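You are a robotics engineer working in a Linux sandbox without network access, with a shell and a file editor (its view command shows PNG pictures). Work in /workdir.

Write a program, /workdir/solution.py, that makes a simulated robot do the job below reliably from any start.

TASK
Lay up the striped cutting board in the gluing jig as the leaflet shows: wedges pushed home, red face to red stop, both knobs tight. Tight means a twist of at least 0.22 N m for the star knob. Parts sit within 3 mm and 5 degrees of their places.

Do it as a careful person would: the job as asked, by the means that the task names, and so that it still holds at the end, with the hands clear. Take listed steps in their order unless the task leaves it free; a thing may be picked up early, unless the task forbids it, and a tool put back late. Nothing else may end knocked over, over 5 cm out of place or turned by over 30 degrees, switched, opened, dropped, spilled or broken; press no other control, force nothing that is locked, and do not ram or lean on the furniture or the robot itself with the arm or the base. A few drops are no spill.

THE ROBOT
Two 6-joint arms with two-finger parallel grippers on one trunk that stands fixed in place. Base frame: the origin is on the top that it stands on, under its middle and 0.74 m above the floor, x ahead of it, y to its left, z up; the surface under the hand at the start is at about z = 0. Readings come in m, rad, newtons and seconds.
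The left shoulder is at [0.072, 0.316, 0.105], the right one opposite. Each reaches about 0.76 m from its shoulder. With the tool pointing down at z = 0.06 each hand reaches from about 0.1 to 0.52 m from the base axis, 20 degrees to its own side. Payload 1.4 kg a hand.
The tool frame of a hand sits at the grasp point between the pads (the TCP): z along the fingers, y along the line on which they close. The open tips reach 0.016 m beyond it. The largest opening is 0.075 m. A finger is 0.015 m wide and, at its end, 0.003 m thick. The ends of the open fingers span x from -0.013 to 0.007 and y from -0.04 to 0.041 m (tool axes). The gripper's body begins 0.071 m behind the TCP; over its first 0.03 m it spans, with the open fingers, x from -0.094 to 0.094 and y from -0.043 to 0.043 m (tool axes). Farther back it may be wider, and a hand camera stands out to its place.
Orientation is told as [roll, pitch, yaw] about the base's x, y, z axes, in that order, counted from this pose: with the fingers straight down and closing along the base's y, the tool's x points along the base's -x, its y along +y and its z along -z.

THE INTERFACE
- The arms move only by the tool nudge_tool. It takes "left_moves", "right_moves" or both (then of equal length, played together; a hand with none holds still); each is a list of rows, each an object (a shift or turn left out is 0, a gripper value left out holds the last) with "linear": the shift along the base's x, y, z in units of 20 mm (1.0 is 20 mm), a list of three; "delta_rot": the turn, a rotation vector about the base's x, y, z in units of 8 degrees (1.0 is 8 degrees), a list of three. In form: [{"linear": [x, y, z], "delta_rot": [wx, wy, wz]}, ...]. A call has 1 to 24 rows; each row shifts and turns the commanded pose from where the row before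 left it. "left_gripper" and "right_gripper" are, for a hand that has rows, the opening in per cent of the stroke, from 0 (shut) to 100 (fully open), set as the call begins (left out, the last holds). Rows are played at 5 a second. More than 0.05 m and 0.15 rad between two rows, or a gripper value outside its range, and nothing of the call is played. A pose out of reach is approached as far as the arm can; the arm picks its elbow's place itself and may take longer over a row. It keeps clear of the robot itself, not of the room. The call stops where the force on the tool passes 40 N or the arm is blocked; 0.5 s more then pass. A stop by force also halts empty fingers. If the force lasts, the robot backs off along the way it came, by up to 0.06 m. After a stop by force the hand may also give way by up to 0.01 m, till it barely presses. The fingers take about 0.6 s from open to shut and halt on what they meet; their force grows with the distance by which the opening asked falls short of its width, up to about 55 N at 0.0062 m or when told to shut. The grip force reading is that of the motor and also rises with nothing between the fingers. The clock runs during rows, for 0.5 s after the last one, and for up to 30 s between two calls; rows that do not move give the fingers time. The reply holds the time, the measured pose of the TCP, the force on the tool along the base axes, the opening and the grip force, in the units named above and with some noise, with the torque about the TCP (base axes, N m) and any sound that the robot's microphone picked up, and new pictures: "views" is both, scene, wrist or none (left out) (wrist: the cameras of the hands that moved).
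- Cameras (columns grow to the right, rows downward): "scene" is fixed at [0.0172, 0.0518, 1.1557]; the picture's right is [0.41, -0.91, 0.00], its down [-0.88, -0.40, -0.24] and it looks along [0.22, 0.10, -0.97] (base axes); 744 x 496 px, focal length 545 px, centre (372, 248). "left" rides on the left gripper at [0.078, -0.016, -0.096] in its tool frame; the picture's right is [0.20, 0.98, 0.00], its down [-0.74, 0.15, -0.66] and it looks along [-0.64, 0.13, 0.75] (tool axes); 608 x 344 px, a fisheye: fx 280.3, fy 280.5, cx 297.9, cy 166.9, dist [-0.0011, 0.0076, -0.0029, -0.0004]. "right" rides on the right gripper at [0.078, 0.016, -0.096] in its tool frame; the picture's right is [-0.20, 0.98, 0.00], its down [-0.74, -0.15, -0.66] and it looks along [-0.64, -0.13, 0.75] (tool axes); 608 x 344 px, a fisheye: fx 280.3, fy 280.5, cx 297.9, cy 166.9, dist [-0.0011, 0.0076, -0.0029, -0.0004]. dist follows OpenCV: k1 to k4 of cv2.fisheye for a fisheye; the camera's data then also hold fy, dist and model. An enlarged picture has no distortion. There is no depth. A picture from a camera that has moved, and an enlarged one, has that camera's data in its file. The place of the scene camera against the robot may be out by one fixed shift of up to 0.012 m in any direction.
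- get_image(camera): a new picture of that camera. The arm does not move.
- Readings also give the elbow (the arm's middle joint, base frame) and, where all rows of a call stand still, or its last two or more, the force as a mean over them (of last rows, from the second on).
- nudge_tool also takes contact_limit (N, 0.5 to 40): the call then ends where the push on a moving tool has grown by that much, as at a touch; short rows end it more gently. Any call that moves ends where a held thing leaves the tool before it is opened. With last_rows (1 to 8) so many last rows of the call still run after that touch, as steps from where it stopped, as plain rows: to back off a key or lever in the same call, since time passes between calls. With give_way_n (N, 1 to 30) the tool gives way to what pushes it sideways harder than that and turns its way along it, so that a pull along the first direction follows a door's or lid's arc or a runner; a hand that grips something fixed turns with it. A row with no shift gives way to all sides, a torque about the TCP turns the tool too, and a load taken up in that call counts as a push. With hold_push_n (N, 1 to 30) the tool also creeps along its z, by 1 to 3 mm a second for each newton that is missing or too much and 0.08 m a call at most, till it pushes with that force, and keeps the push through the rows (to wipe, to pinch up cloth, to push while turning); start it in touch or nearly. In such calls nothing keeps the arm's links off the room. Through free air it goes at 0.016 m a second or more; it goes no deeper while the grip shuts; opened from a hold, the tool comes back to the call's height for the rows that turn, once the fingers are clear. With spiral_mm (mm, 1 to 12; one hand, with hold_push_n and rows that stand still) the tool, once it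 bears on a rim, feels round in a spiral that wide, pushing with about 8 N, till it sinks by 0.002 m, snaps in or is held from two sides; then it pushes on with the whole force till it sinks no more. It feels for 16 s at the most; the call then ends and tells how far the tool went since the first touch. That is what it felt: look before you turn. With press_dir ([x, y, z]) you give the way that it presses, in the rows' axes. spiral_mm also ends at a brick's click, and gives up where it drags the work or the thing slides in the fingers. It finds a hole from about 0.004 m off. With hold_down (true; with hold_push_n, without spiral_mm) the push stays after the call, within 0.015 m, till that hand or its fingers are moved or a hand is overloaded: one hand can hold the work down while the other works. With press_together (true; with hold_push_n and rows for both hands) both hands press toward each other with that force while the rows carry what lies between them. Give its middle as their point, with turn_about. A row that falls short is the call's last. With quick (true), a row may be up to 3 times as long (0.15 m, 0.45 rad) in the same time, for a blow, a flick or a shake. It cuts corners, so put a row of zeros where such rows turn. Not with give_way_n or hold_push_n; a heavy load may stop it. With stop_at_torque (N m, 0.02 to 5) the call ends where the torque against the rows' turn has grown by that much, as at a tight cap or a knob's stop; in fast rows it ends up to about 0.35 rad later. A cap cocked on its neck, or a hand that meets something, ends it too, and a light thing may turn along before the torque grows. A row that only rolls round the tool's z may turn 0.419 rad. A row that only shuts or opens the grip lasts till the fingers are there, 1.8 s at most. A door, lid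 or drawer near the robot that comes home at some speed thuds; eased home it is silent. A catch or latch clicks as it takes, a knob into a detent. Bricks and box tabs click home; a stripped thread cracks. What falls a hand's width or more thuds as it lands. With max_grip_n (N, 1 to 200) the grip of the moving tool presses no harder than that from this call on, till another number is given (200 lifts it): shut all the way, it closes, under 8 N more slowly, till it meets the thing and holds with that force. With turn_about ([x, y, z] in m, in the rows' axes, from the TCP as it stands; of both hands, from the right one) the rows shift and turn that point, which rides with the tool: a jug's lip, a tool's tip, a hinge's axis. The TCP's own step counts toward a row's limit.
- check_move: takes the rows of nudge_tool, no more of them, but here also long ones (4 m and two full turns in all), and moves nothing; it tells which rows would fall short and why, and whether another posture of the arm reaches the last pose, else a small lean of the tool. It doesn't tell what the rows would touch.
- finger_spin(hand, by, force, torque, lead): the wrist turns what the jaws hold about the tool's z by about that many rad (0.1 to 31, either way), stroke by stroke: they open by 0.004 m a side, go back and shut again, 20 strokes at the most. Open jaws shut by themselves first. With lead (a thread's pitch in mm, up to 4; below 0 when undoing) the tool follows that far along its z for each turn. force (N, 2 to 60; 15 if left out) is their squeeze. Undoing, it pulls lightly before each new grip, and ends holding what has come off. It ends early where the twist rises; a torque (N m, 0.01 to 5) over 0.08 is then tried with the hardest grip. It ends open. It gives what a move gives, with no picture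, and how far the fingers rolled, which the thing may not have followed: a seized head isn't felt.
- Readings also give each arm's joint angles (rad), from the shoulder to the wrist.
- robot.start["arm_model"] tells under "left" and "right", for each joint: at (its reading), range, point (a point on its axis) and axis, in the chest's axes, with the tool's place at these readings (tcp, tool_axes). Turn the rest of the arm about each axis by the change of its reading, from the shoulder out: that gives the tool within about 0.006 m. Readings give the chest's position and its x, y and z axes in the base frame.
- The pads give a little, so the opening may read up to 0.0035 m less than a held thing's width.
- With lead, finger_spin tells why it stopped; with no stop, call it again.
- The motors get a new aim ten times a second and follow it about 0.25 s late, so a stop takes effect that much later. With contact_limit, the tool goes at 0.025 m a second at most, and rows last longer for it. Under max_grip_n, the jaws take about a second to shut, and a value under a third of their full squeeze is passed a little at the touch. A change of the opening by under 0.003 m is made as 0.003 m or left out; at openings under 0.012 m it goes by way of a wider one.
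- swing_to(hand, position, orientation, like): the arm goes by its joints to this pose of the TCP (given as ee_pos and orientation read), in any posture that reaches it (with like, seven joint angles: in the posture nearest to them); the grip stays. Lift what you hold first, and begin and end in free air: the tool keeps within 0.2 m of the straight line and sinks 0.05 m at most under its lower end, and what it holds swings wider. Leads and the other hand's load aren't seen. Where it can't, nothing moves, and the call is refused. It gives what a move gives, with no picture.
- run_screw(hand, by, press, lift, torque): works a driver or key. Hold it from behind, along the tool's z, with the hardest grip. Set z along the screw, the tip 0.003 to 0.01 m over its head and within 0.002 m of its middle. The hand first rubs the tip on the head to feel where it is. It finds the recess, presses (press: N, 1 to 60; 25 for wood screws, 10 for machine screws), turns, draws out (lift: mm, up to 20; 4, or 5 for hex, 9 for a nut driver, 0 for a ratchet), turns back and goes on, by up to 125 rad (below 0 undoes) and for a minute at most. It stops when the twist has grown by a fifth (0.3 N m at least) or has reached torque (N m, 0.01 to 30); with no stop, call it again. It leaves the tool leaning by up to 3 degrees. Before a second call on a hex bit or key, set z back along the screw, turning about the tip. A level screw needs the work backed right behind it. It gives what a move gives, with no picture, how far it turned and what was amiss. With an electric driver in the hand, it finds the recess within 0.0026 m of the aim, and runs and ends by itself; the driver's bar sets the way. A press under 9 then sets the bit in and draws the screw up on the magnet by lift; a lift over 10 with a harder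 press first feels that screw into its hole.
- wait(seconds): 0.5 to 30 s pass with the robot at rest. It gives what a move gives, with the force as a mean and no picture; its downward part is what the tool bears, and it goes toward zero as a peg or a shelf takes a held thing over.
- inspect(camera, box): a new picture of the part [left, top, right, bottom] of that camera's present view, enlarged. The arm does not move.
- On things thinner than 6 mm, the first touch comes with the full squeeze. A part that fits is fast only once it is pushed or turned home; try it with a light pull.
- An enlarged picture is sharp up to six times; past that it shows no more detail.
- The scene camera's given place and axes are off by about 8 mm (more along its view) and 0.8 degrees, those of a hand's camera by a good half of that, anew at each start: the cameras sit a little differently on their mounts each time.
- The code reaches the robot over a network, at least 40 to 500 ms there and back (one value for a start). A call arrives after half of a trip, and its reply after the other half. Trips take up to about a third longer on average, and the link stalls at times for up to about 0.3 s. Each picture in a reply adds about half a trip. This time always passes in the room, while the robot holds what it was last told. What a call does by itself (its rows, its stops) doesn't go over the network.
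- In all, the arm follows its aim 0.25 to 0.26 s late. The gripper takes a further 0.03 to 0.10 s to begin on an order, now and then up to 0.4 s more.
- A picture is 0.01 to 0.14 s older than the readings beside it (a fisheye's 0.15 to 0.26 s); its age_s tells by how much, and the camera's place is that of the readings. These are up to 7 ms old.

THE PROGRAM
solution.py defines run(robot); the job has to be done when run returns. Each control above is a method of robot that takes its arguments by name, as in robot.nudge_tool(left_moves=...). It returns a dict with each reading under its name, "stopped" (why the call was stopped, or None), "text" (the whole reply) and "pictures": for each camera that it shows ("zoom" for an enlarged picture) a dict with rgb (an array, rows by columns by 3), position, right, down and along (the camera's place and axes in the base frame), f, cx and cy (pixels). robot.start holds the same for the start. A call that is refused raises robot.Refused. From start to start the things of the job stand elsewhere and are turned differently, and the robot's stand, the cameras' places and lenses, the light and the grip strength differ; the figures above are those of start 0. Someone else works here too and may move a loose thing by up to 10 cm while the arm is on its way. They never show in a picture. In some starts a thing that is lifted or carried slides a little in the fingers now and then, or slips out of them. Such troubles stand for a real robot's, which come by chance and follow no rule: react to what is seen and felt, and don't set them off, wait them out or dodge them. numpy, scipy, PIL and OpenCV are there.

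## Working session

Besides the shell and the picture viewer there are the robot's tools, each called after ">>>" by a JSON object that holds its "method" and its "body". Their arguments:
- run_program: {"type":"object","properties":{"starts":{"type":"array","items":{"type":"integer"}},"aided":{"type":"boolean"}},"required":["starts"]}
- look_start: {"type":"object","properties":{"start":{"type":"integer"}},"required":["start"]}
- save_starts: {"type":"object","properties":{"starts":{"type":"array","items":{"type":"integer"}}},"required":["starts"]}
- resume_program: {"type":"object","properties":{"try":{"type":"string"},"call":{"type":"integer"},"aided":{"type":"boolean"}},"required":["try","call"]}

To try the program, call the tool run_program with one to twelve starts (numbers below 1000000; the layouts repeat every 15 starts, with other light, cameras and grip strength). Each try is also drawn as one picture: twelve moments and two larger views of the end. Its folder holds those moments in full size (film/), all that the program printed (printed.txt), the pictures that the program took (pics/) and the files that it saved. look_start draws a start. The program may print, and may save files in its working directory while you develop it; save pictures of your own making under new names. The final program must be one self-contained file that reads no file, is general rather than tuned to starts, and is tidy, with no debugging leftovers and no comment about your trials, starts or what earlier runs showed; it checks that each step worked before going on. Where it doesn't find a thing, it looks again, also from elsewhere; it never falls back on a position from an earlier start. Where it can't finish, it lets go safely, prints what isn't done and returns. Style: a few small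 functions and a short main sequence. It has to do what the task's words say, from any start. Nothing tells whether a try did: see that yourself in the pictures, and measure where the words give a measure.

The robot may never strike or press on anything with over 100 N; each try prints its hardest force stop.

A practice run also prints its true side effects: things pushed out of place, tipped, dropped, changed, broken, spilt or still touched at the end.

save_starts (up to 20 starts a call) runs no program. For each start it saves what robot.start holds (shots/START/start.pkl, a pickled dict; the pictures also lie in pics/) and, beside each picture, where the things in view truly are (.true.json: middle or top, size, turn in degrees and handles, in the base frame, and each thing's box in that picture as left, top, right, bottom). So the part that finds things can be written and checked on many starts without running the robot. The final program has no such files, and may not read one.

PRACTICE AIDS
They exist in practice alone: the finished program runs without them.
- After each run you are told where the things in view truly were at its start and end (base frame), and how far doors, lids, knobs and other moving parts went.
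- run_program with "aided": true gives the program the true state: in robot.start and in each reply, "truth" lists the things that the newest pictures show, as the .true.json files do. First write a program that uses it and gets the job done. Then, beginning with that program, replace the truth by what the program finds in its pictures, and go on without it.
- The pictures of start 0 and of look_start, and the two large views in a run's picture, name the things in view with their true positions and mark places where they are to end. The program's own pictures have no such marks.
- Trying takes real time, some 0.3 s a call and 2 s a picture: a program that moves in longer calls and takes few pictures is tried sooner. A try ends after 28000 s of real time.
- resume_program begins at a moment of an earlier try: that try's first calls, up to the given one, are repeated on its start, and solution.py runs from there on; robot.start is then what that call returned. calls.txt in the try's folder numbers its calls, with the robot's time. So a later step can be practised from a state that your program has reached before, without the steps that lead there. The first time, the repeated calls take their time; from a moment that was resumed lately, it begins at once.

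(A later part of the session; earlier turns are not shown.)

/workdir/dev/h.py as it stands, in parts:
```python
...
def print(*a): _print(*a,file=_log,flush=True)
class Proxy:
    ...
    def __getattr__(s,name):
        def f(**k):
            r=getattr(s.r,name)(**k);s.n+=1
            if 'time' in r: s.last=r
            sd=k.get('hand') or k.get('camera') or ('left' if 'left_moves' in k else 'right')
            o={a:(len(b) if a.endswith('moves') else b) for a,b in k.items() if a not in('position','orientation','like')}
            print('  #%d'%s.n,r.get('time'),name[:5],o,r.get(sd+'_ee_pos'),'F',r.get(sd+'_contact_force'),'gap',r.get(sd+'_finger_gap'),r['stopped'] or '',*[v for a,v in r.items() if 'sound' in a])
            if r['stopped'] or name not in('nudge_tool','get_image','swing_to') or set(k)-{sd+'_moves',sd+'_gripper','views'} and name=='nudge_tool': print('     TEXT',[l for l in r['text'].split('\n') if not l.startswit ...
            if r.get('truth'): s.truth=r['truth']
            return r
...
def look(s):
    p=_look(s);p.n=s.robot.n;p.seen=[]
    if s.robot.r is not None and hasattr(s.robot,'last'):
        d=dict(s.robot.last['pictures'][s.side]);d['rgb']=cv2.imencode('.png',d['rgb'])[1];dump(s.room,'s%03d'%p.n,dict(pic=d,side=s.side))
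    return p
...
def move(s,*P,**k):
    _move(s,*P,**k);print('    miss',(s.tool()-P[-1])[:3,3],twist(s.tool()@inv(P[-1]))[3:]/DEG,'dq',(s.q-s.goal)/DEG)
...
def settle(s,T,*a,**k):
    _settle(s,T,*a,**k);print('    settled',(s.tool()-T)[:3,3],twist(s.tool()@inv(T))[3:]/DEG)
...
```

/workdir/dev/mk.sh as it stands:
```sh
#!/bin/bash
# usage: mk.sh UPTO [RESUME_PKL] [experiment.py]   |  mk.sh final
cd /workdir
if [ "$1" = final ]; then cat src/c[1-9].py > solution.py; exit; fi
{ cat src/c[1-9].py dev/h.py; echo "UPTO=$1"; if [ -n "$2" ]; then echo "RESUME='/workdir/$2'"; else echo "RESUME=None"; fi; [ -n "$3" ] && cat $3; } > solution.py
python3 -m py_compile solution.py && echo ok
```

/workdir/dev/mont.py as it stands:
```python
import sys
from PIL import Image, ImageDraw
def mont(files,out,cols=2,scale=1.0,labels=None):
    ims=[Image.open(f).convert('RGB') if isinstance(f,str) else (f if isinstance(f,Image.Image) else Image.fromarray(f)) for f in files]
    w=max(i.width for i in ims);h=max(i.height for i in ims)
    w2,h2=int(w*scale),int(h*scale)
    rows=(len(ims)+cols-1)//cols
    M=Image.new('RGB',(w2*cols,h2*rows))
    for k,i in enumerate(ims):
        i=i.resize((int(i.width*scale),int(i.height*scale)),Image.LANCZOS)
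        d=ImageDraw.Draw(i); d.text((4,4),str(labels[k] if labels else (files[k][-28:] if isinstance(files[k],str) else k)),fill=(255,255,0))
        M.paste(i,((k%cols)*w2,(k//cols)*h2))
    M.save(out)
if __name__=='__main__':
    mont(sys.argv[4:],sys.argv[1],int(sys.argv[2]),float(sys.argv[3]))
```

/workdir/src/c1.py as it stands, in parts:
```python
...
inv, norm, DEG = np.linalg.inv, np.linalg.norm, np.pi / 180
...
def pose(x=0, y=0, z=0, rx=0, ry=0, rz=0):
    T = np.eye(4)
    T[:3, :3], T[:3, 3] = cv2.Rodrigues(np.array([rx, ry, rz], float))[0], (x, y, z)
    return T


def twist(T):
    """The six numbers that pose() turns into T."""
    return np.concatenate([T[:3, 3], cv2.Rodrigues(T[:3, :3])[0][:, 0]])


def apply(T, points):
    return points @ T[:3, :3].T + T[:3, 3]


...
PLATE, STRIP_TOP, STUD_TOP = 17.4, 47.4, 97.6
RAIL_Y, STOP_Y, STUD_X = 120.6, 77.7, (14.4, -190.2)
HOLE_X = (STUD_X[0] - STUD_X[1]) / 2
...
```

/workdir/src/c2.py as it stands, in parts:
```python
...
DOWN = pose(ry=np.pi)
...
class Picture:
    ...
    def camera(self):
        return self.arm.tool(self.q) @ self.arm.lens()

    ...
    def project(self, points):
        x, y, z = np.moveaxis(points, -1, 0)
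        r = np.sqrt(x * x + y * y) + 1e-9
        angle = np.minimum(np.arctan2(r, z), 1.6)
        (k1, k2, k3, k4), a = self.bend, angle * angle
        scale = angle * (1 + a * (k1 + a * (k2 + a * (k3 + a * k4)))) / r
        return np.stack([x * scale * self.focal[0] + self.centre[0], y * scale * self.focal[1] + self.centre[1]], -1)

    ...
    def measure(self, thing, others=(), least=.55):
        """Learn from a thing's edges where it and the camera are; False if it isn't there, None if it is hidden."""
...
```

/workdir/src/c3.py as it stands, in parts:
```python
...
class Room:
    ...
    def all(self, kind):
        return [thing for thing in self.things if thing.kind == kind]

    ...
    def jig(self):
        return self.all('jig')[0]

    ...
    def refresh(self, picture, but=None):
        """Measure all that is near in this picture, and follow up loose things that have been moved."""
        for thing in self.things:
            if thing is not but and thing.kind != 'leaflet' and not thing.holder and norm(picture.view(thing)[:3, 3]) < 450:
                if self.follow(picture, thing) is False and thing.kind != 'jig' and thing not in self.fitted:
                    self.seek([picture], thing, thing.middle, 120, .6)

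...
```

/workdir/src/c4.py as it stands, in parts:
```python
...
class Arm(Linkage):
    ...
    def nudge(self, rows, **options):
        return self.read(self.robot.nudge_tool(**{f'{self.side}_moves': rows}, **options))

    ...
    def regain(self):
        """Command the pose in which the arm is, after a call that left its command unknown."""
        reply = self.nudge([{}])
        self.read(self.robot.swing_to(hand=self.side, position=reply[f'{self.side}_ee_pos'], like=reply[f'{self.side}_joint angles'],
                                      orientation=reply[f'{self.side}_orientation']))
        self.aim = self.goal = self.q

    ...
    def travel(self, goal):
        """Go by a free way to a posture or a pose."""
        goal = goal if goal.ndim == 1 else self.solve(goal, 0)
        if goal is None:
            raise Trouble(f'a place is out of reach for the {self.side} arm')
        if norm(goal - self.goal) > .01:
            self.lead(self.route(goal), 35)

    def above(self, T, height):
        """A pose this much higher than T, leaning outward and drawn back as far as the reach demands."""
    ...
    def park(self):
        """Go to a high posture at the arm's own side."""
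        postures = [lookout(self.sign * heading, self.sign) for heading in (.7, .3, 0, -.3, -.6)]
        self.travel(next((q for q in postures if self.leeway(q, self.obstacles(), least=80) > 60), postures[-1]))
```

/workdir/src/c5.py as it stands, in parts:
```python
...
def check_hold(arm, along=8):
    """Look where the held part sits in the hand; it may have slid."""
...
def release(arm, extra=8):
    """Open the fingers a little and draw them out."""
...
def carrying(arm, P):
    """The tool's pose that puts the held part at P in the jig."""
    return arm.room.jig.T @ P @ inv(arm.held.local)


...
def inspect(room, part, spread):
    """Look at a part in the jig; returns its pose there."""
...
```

View /workdir/runs/017_start0/film.png

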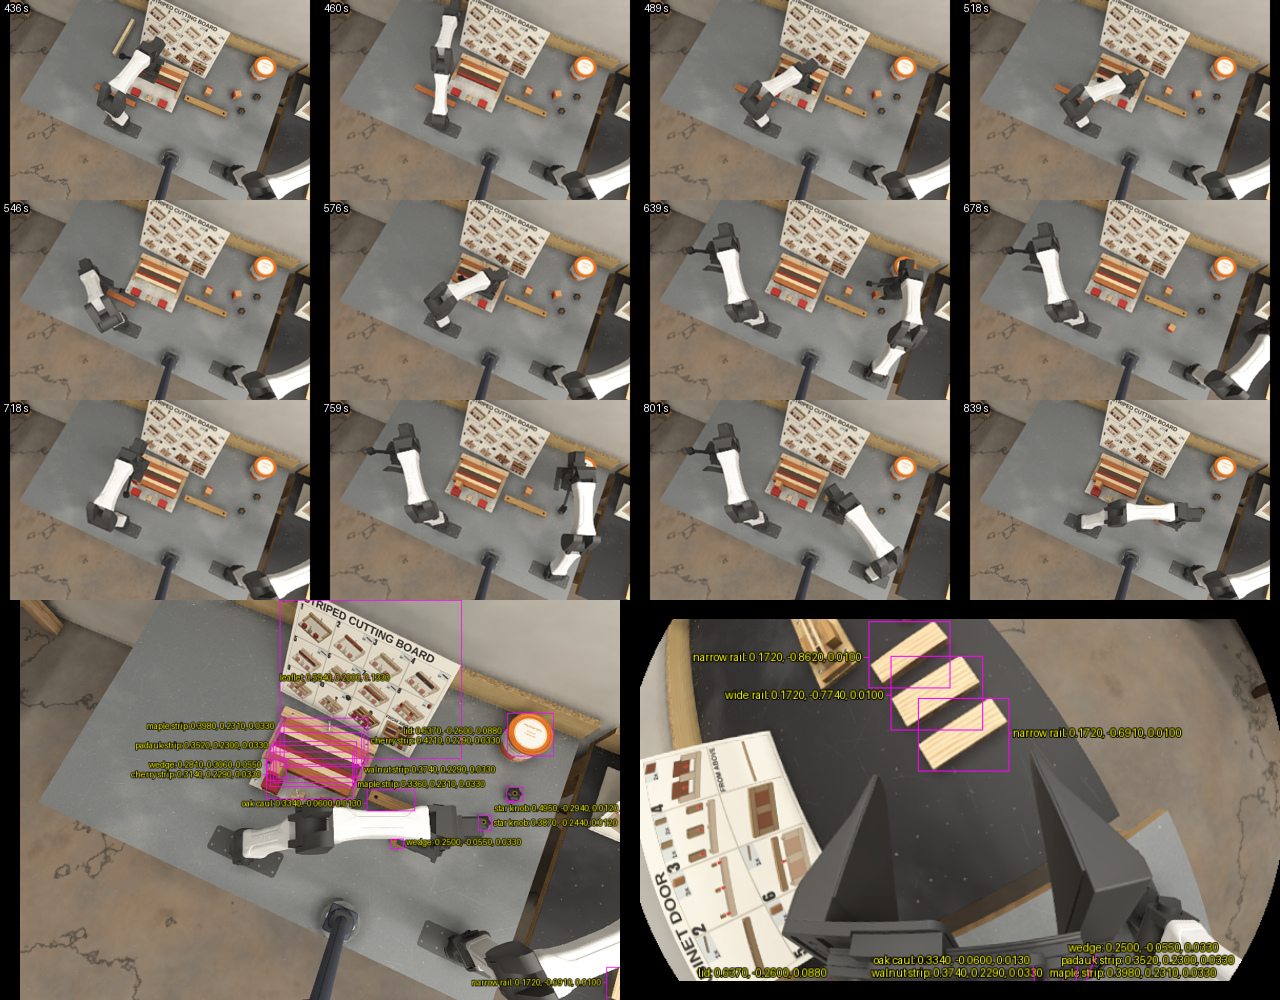

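```bash
cd /workdir && grep -E "^  #(36[4-9]|37[0-9]|30[4-9]|31[0-9]|32[0-9]) " runs/017_start0/log.txt | sed "s/left_moves/L/;s/nudge //;s/_gripper//" | cut -c1-140; python3 dev/mont.py dev/m1.png 2 1 runs/017_start0/o{363,314,317,331}.png
```

```text
  #304 698.5 {'L': 5, 'left': 77.33333333333333} [0.2183, -0.144, 0.1015] F [-1.6, 3.3, -0.5] gap 0.058 
  #305 699.8 {'L': 3} [0.2198, -0.1441, 0.0938] F [1.1, -4.6, 1.5] gap 0.058 
  #306 701.0 {'L': 3} [0.2199, -0.1441, 0.0925] F [2.1, -7.2, 2.7] gap 0.058 
  #307 702.3 {'L': 3} [0.2201, -0.1439, 0.0926] F [-0.7, 0.1, -0.8] gap 0.058 
  #308 703.6 {'L': 3} [0.2201, -0.1438, 0.093] F [-0.3, -2.4, -1.7] gap 0.058 
  #309 704.8 {'L': 3} [0.2204, -0.1434, 0.094] F [-0.8, 1.6, -3.6] gap 0.058 
  #310 706.1 {'L': 3} [0.2204, -0.1435, 0.0957] F [0.8, -6.3, 0.3] gap 0.058 
  #311 708.2 {'L': 7} [0.22, -0.1448, 0.0693] F [1.9, -7.7, 1.3] gap 0.058 
  #312 710.2 {'L': 5, 'left': 0.0} [0.2201, -0.1449, 0.0689] F [2.2, -8.1, 2.2] gap 0.0291 
  #313 713.1 {'L': 11} [0.2209, -0.142, 0.1453] F [-0.9, 2.0, -3.0] gap 0.0291 
  #314 714.0 {'L': 1, 'views': 'wrist'} [0.2209, -0.1419, 0.1455] F [-1.3, 1.5, -4.0] gap 0.0291 
  #315 718.4 {'L': 18} [0.278, 0.3078, 0.1701] F [3.3, -1.2, 2.3] gap 0.0291 
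  #316 720.7 {'L': 8} [0.2784, 0.3073, 0.126] F [3.0, 0.1, 2.4] gap 0.0291 
  #317 721.6 {'L': 1, 'views': 'wrist'} [0.2784, 0.3073, 0.1259] F [3.0, 0.2, 2.1] gap 0.0291 
  #318 723.2 {'L': 4} [0.2774, 0.3069, 0.1161] F [3.9, 0.4, 0.9] gap 0.0291 
  #319 724.5 {'L': 3} [0.2773, 0.3076, 0.1181] F [2.7, -0.8, 1.2] gap 0.0291 
  #320 728.0 {'L': 14} [0.2785, 0.3077, 0.0855] F [0.1, 0.0, 13.6] gap 0.0291 
  #321 729.5 {'L': 4} [0.2789, 0.3082, 0.0829] F [-0.6, -0.7, 13.9] gap 0.0291 
  #322 730.9 {'L': 4} [0.2793, 0.3076, 0.081] F [-0.1, 0.5, 18.9] gap 0.0291 
  #323 732.4 {'L': 4} [0.2792, 0.3075, 0.0801] F [-1.2, 1.0, 22.5] gap 0.0291 
  #324 733.9 {'L': 4} [0.2791, 0.3083, 0.0778] F [-2.4, -0.2, 23.8] gap 0.0291 
  #325 735.5 {'L': 5} [0.2799, 0.3078, 0.0805] F [-2.7, -0.6, 0.8] gap 0.0291 
  #326 737.4 {'L': 5, 'left': 60.13333333333333} [0.28, 0.3087, 0.0803] F [-2.1, -0.6, -0.1] gap 0.0451 
  #327 738.7 {'L': 3} [0.2799, 0.3089, 0.0803] F [-0.3, -1.8, 1.8] gap 0.0451 
  #328 741.8 {'L': 12} [0.2769, 0.3088, 0.1642] F [-3.2, -0.9, -3.3] gap 0.0451 
  #329 743.7 {'L': 5, 'left': 100.0} [0.2766, 0.3088, 0.1642] F [-3.1, -1.4, -3.2] gap 0.075 
  #364 824.0 {'L': 5, 'left': 77.33333333333333} [0.2364, -0.0688, 0.0976] F [-1.0, 1.3, 1.9] gap 0.058 
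  #365 825.3 {'L': 3} [0.2365, -0.0688, 0.0913] F [1.3, -4.1, 0.9] gap 0.058 
  #366 826.5 {'L': 3} [0.2398, -0.0676, 0.0886] F [0.8, -5.8, 2.3] gap 0.058 
  #367 827.8 {'L': 3} [0.2399, -0.0667, 0.0866] F [0.6, -4.4, 0.4] gap 0.058 
  #368 829.1 {'L': 3} [0.2401, -0.0665, 0.0869] F [1.4, -2.2, -0.9] gap 0.058 
  #369 830.3 {'L': 3} [0.2401, -0.0666, 0.0873] F [0.6, -0.5, -1.8] gap 0.058 
  #370 831.6 {'L': 3} [0.2406, -0.0695, 0.0914] F [0.4, -2.2, -1.1] gap 0.058 
  #371 832.9 {'L': 3} [0.241, -0.0694, 0.0916] F [1.6, -4.3, -1.3] gap 0.058 
  #372 834.9 {'L': 7} [0.2399, -0.0707, 0.0707] F [1.2, -2.2, 1.8] gap 0.058 
  #373 837.0 {'L': 5, 'left': 0.0} [0.2399, -0.0706, 0.0706] F [0.2, 0.3, 2.1] gap 0.0291 
  #374 839.3 {'L': 11} [0.2404, -0.0668, 0.1097] F [-0.6, -0.1, -0.3] gap 0.0 stopped in row 6 (left hand): the held thing left the tool; th
```

View /workdir/dev/m1.png

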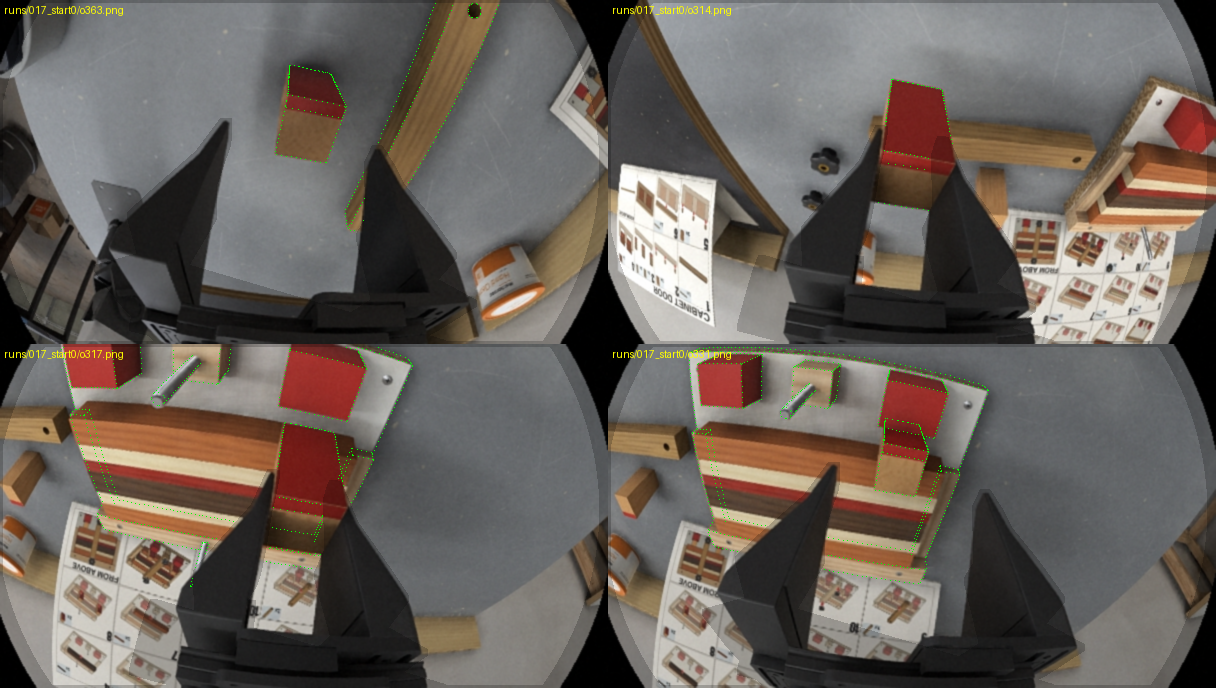

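```bash
cd /workdir && cat > dev/x1.py <<'E'
def tru(a,name):
    r=a.nudge([{}]*3,views='both');print('   TRUE',[(t['centre'],t['yaw'],t.get('size')) for t in r['truth'] if name in t['name']] if isinstance(r['truth'],list) else r['truth'],'F',r['left_contact_force'],'est',twist(inv(a.room.jig.T)@a.held.T)[:3] if a.held else '');return r
def experiment(room):
    arm=room.left;wedge=arm.held;place=pose(-155,STOP_Y,PLATE)
    check_hold(arm).measure(room.jig,room.things,.4)
    r=tru(arm,'wedge');print(r['truth'])
    arm.settle(carrying(arm, pose(-2, 0, 41) @ place))
    arm.move(*[carrying(arm, pose(x, 0, z) @ place) for x, z in ((-2, 24), (0, 0))], step=4)
    tru(arm,'wedge')
    for f in (10,20,30,30):
        arm.nudge([{}]*10,hold_push_n=f);tru(arm,'wedge')
    print('q',arm.q)
    arm.regain();tru(arm,'wedge')
    release(arm,16)
    print('wedge', twist(inv(place) @ inspect(room, wedge, (3, 3, 3, .03, .03, .03))).round(3));tru(arm,'')
E
dev/mk.sh 8 runs/017_start0/s317.pkl dev/x1.py
```

```text
ok
```

>>> {"method": "resume_program", "body": {"try": "017_start0", "call": 317, "aided": true}}

```text
start 0: the program ran to its end; ended at 764 s after 24 calls; force stops 0; side effects: none; picture: runs/018_start0/film.png
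truly, at the start (base frame, m): cherry strip middle [0.308, 0.511, 0.015], turned -74.0 degrees; maple strip middle [0.231, -0.075, 0.015], turned 96.0 degrees; walnut strip middle [0.142, 0.052, 0.015], turned -89.0 degrees; padauk strip middle [0.232, 0.544, 0.015], turned -91.0 degrees; maple strip middle [0.521, 0.519, 0.015], turned 179.0 degrees; cherry strip middle [0.188, 0.405, 0.015], turned 88.0 degrees; wedge middle [0.453, -0.183, 0.033], turned -151.0 degrees; wedge middle [0.409, -0.042, 0.033], turned 90.0 degrees; oak caul middle [0.334, -0.06, 0.013], turned 0.0 degrees; star knob middle [0.387, -0.244, 0.012], turned 105.0 degrees; star knob middle [0.495, -0.294, 0.012], turned -11.0 degrees; lid middle [0.637, -0.26, 0.088], turned -90.0 degrees; hand cleaner tub middle [0.637, -0.26, 0.045], turned -90.0 degrees
truly, at the end (base frame, m): cherry strip middle [0.421, 0.229, 0.033], turned 90.0 degrees; maple strip middle [0.398, 0.231, 0.033], turned 90.0 degrees; walnut strip middle [0.374, 0.229, 0.033], turned -90.0 degrees; padauk strip middle [0.353, 0.23, 0.033], turned 90.0 degrees; maple strip middle [0.337, 0.231, 0.033], turned 90.0 degrees; cherry strip middle [0.314, 0.229, 0.033], turned -90.0 degrees; wedge middle [0.281, 0.305, 0.051], turned -90.0 degrees; wedge middle [0.409, -0.042, 0.033], turned 90.0 degrees; oak caul middle [0.334, -0.06, 0.013], turned 0.0 degrees; star knob middle [0.387, -0.244, 0.012], turned 105.0 degrees; star knob middle [0.495, -0.294, 0.012], turned -11.0 degrees; narrow rail middle [0.172, -0.691, 0.01], turned -89.0 degrees; leaflet middle [0.594, 0.2, 0.133], turned -95.0 degrees; wide rail middle [0.172, -0.774, 0.01], turned -91.0 degrees; narrow rail middle [0.172, -0.862, 0.01], turned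 -88.0 degrees
fitted 6 calls 341 cpu 1
```

```bash
cd /workdir && sed "s/left_moves/L/;s/nudge //;s/_gripper//" runs/018_start0/log.txt | grep -v "thing " | cut -c1-330 | sed -n 4,60p
```

```text
< check_hold cpu 0.1 [ -3.28  -0.8   55.26  -0.45 -10.     0.02]
    measure#318 jig True share 0.71 moved [-0.43 -1.64  1.14 -0.26  0.   -0.27]
  #319 724.0 {'L': 3, 'views': 'both'} [0.2782, 0.3073, 0.1259] F [3.1, -0.1, 1.5] gap 0.0291 
   TRUE [([0.279, 0.306, 0.1], -91.0, [0.03, 0.038, 0.065]), ([0.409, -0.042, 0.033], 90.0, [0.03, 0.038, 0.065])] F [3.1, -0.1, 1.5] est [-157.33   76.35   66.2 ]
[{'name': 'cherry strip', 'centre': [0.421, 0.229, 0.033], 'size': [0.24, 0.028, 0.03], 'yaw': 90.0, 'tilt': 0, 'foot_top_z': [0.018, 0.048]}, {'name': 'maple strip', 'centre': [0.398, 0.231, 0.033], 'size': [0.24, 0.018, 0.03], 'yaw': 90.0, 'tilt': 0, 'foot_top_z': [0.018, 0.048]}, {'name': 'walnut strip', 'centre': [0.374, 0.2
  #320 725.7 {'L': 4} [0.2768, 0.308, 0.1159] F [3.6, -1.2, 1.5] gap 0.0291 
    miss [-0.22 -0.21 -2.22] [-0.07  0.47 -0.02] dq [-0.01  0.41  0.22 -0.15 -0.06  0.  ]
  #321 726.9 {'L': 3} [0.2766, 0.3074, 0.1179] F [3.4, -1.4, 0.9] gap 0.0291 
    settled [-0.31 -0.78 -0.61] [-0.28 -0.05 -0.41]
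  #322 730.4 {'L': 14} [0.2785, 0.3069, 0.086] F [1.2, -0.6, 12.8] gap 0.0291 
    miss [-0.82 -1.3   8.38] [-0.4  -0.54  0.38] dq [ 0.02 -1.03 -1.17  1.65 -0.36  0.43]
  #323 731.7 {'L': 3, 'views': 'both'} [0.2786, 0.3069, 0.0856] F [-0.7, 0.1, 11.9] gap 0.0291 
   TRUE [([0.28, 0.305, 0.06], -90.0, [0.03, 0.038, 0.065]), ([0.409, -0.042, 0.033], 90.0, [0.03, 0.038, 0.065])] F [-0.7, 0.1, 11.9] est [-155.06   76.04   25.56]
  #324 734.5 {'L': 10, 'hold_push_n': 10} [0.2786, 0.3071, 0.0849] F [-0.5, -1.1, 11.8] gap 0.0291 
     TEXT []
  #325 735.8 {'L': 3, 'views': 'both'} [0.2786, 0.3071, 0.0846] F [0.0, -1.7, 11.3] gap 0.0291 
   TRUE [([0.28, 0.305, 0.059], -90.0, [0.03, 0.038, 0.065]), ([0.409, -0.042, 0.033], 90.0, [0.03, 0.038, 0.065])] F [0.0, -1.7, 11.3] est [-154.91   76.45   24.57]
  #326 738.6 {'L': 10, 'hold_push_n': 20} [0.2792, 0.3071, 0.0803] F [-2.4, -0.3, 20.5] gap 0.0291 
     TEXT []
  #327 739.9 {'L': 3, 'views': 'both'} [0.2793, 0.3071, 0.08] F [-4.1, -0.2, 20.2] gap 0.0291 
   TRUE [([0.281, 0.305, 0.056], -90.0, [0.03, 0.038, 0.065]), ([0.409, -0.042, 0.033], 90.0, [0.03, 0.038, 0.065])] F [-4.1, -0.2, 20.2] est [-154.58   76.08   19.8 ]
  #328 742.7 {'L': 10, 'hold_push_n': 30} [0.2781, 0.3066, 0.0736] F [-5.9, 0.3, 28.6] gap 0.0291 
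     TEXT []
  #329 744.0 {'L': 3, 'views': 'both'} [0.2787, 0.3068, 0.0735] F [-6.1, 0.8, 28.1] gap 0.0291 
   TRUE [([0.281, 0.305, 0.053], -90.0, [0.03, 0.038, 0.065]), ([0.409, -0.042, 0.033], 90.0, [0.03, 0.038, 0.065])] F [-6.1, 0.8, 28.1] est [-155.36   75.45   13.32]
  #330 746.8 {'L': 10, 'hold_push_n': 30} [0.2787, 0.3069, 0.0715] F [-7.4, 0.1, 29.1] gap 0.0291 
     TEXT []
  #331 748.1 {'L': 3, 'views': 'both'} [0.2788, 0.3068, 0.071] F [-8.6, 1.0, 29.7] gap 0.0291 
   TRUE [([0.281, 0.305, 0.051], -90.0, [0.03, 0.038, 0.065]), ([0.409, -0.042, 0.033], 90.0, [0.03, 0.038, 0.065])] F [-8.6, 1.0, 29.7] est [-156.12   75.59   11.16]
q [ 0.03 -0.25  0.67 -0.67 -0.01 -0.05]
  #332 749.1 {'L': 1} [0.2787, 0.3069, 0.0711] F [-7.7, -1.2, 29.2] gap 0.0291 
  #333 750.0 swing {'hand': 'left'} [0.2803, 0.3068, 0.0765] F [0.0, -0.7, 5.6] gap 0.0291 
  #334 751.3 {'L': 3, 'views': 'both'} [0.2802, 0.3069, 0.0765] F [1.0, 0.0, 4.0] gap 0.0291 
   TRUE [([0.281, 0.305, 0.051], -90.0, [0.03, 0.038, 0.065]), ([0.409, -0.042, 0.033], 90.0, [0.03, 0.038, 0.065])] F [1.0, 0.0, 4.0] est [-153.09   75.68   16.37]
> release left 
  #335 753.4 {'L': 5, 'left': 60.13333333333333} [0.2791, 0.3068, 0.0753] F [-0.1, 0.5, 2.4] gap 0.0451 
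  #336 754.6 {'L': 3} [0.2787, 0.3071, 0.0744] F [0.7, -0.3, 2.1] gap 0.0451 
  #337 757.7 {'L': 12} [0.2739, 0.3076, 0.1577] F [-3.0, -0.1, -3.6] gap 0.0451 
    miss [-3.35  0.53 -6.96] [-0.12  1.17  0.04] dq [ 0.23  0.11  1.54 -0.45 -0.11 -0.17]
  #338 759.6 {'L': 5, 'left': 100.0} [0.2739, 0.3077, 0.1579] F [-3.8, 0.1, -2.6] gap 0.075 
< release cpu 0.0 
> inspect  wedge 
  #339 761.7 {'L': 6} [0.2595, 0.3084, 0.1435] F [-3.0, 1.0, -2.5] gap 0.075 
  #340 762.6 {'L': 1, 'views': 'wrist'} [0.2596, 0.3083, 0.1435] F [-3.7, 1.4, -2.6] gap 0.075 
    measure#340 jig True share 0.87 moved [ 0.57  0.55 -1.03  0.08  0.05  0.01]
    measure#340 wedge True share 0.82 moved [-0.31 -1.79  2.46 -0.68 -0.53 -1.37]
< inspect cpu 0.5 
wedge [ 1.56 -3.78  1.45 -0.02 -0.03 -0.02]
  #341 764.1 {'L': 3, 'views': 'both'} [0.2597, 0.3083, 0.1437] F [-3.7, 2.2, -2.0] gap 0.075 
   TRUE [([0.421, 0.229, 0.033], 90.0, [0.24, 0.028, 0.03]), ([0.398, 0.231, 0.033], 90.0, [0.24, 0.018, 0.03]), ([0.374, 0.229, 0.033], -90.0, [0.24, 0.03, 0.03]), ([0.353, 0.23, 0.033], 90.0, [0.24, 0.014, 0.03]), ([0.337, 0.231, 0.033], 90.0, [0.24, 0.018, 0.03]), ([0.314, 0.229, 0.033], -90.0, [0.24, 0.028, 0.03]), ([0.281, 
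```

```bash
cd /workdir && cat > dev/x1.py <<'E'
def experiment(room):
    arm=room.left
    def shot(p,name,h=45,yaw=0):
        T=arm.above(pose(*p,rz=yaw)@pose(-15)@DOWN,h);arm.travel(T);pic=arm.look();room.refresh(pic)
        u=pic.project(apply(inv(pic.camera()),np.array(p)));r=arm.robot.inspect(camera=arm.side,box=[int(u[0]-45),int(u[1]-35),int(u[0]+45),int(u[1]+35)])
        z=r['pictures']['zoom'];cv2.imwrite(name+'.png',z['rgb'][...,::-1]);print(name,{k:v for k,v in z.items() if k!='rgb'},z['rgb'].shape,apply(inv(pic.camera()),np.array(p)))
    shot(apply(room.jig.T,np.array([STUD_X[1],0,STUD_TOP])),'z1',22)
    c=room.all('caul')[0];p=max([apply(c.T,np.array([x,0,25])) for x in(-HOLE_X,HOLE_X)],key=lambda p:p[1]);shot(p,'z2',25,-1.3)
    arm.park();arm=room.right;k=room.all('knob')[0];shot(apply(k.T,np.array([0,0,24])),'z3',22)
E
dev/mk.sh 8 runs/017_start0/c7.pkl dev/x1.py
```

```text
ok
```

>>> {"method": "resume_program", "body": {"try": "017_start0", "call": 331}}

```text
start 0: the program ran to its end; ended at 772 s after 12 calls; force stops 0; side effects: none; picture: runs/019_start0/film.png
truly, at the start (base frame, m): cherry strip middle [0.308, 0.511, 0.015], turned -74.0 degrees; maple strip middle [0.231, -0.075, 0.015], turned 96.0 degrees; walnut strip middle [0.142, 0.052, 0.015], turned -89.0 degrees; padauk strip middle [0.232, 0.544, 0.015], turned -91.0 degrees; maple strip middle [0.521, 0.519, 0.015], turned 179.0 degrees; cherry strip middle [0.188, 0.405, 0.015], turned 88.0 degrees; wedge middle [0.453, -0.183, 0.033], turned -151.0 degrees; wedge middle [0.409, -0.042, 0.033], turned 90.0 degrees; oak caul middle [0.334, -0.06, 0.013], turned 0.0 degrees; star knob middle [0.387, -0.244, 0.012], turned 105.0 degrees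; star knob middle [0.495, -0.294, 0.012], turned -11.0 degrees; lid middle [0.637, -0.26, 0.088], turned -90.0 degrees; hand cleaner tub middle [0.637, -0.26, 0.045], turned -90.0 degrees
truly, at the end (base frame, m): cherry strip middle [0.421, 0.229, 0.033], turned 90.0 degrees; maple strip middle [0.398, 0.231, 0.033], turned 90.0 degrees; walnut strip middle [0.374, 0.229, 0.033], turned -90.0 degrees; padauk strip middle [0.352, 0.23, 0.033], turned 90.0 degrees; maple strip middle [0.336, 0.231, 0.033], turned 90.0 degrees; cherry strip middle [0.314, 0.229, 0.033], turned -90.0 degrees; wedge middle [0.281, 0.306, 0.055], turned -90.0 degrees; wedge middle [0.409, -0.042, 0.033], turned 90.0 degrees; oak caul middle [0.334, -0.06, 0.013], turned 0.0 degrees; star knob middle [0.453, -0.201, 0.012], turned 103.0 degrees; star knob middle [0.495, -0.294, 0.012], turned -11.0 degrees; hand cleaner tub middle [0.637, -0.26, 0.045], turned -90.0 degrees; lid middle [0.637, -0.26, 0.088], turned -90.0 degrees
fitted 7 calls 343 cpu 3
```

```bash
cd /workdir && grep "^z" runs/019_start0/log.txt | cut -c1-420; python3 dev/mont.py dev/m1.png 3 .7 runs/019_start0/z?.png
```

```text
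z1 {'position': array([0.15, 0.21, 0.21]), 'right': array([-0.17,  0.98, -0.03]), 'down': array([0.7 , 0.14, 0.7 ]), 'along': array([ 0.69,  0.1 , -0.72]), 'f': 1863.3, 'cx': 351.2, 'cy': 337.4, 'age_s': 0.193} (608, 608, 3) [ -3.51  -2.13 151.82]
z2 {'position': array([0.29, 0.12, 0.14]), 'right': array([0.9 , 0.43, 0.02]), 'down': array([ 0.29, -0.63,  0.72]), 'along': array([ 0.32, -0.64, -0.7 ]), 'f': 1860.7, 'cx': 330.9, 'cy': 371.3, 'age_s': 0.189} (608, 608, 3) [ -1.85  -4.98 155.41]
z3 {'position': array([ 0.29, -0.22,  0.14]), 'right': array([0.26, 0.97, 0.01]), 'down': array([ 0.73, -0.2 ,  0.65]), 'along': array([ 0.63, -0.16, -0.76]), 'f': 1860.7, 'cx': 262.1, 'cy': 364.4, 'age_s': 0.209} (608, 608, 3) [  4.03  -4.62 160.2 ]
```

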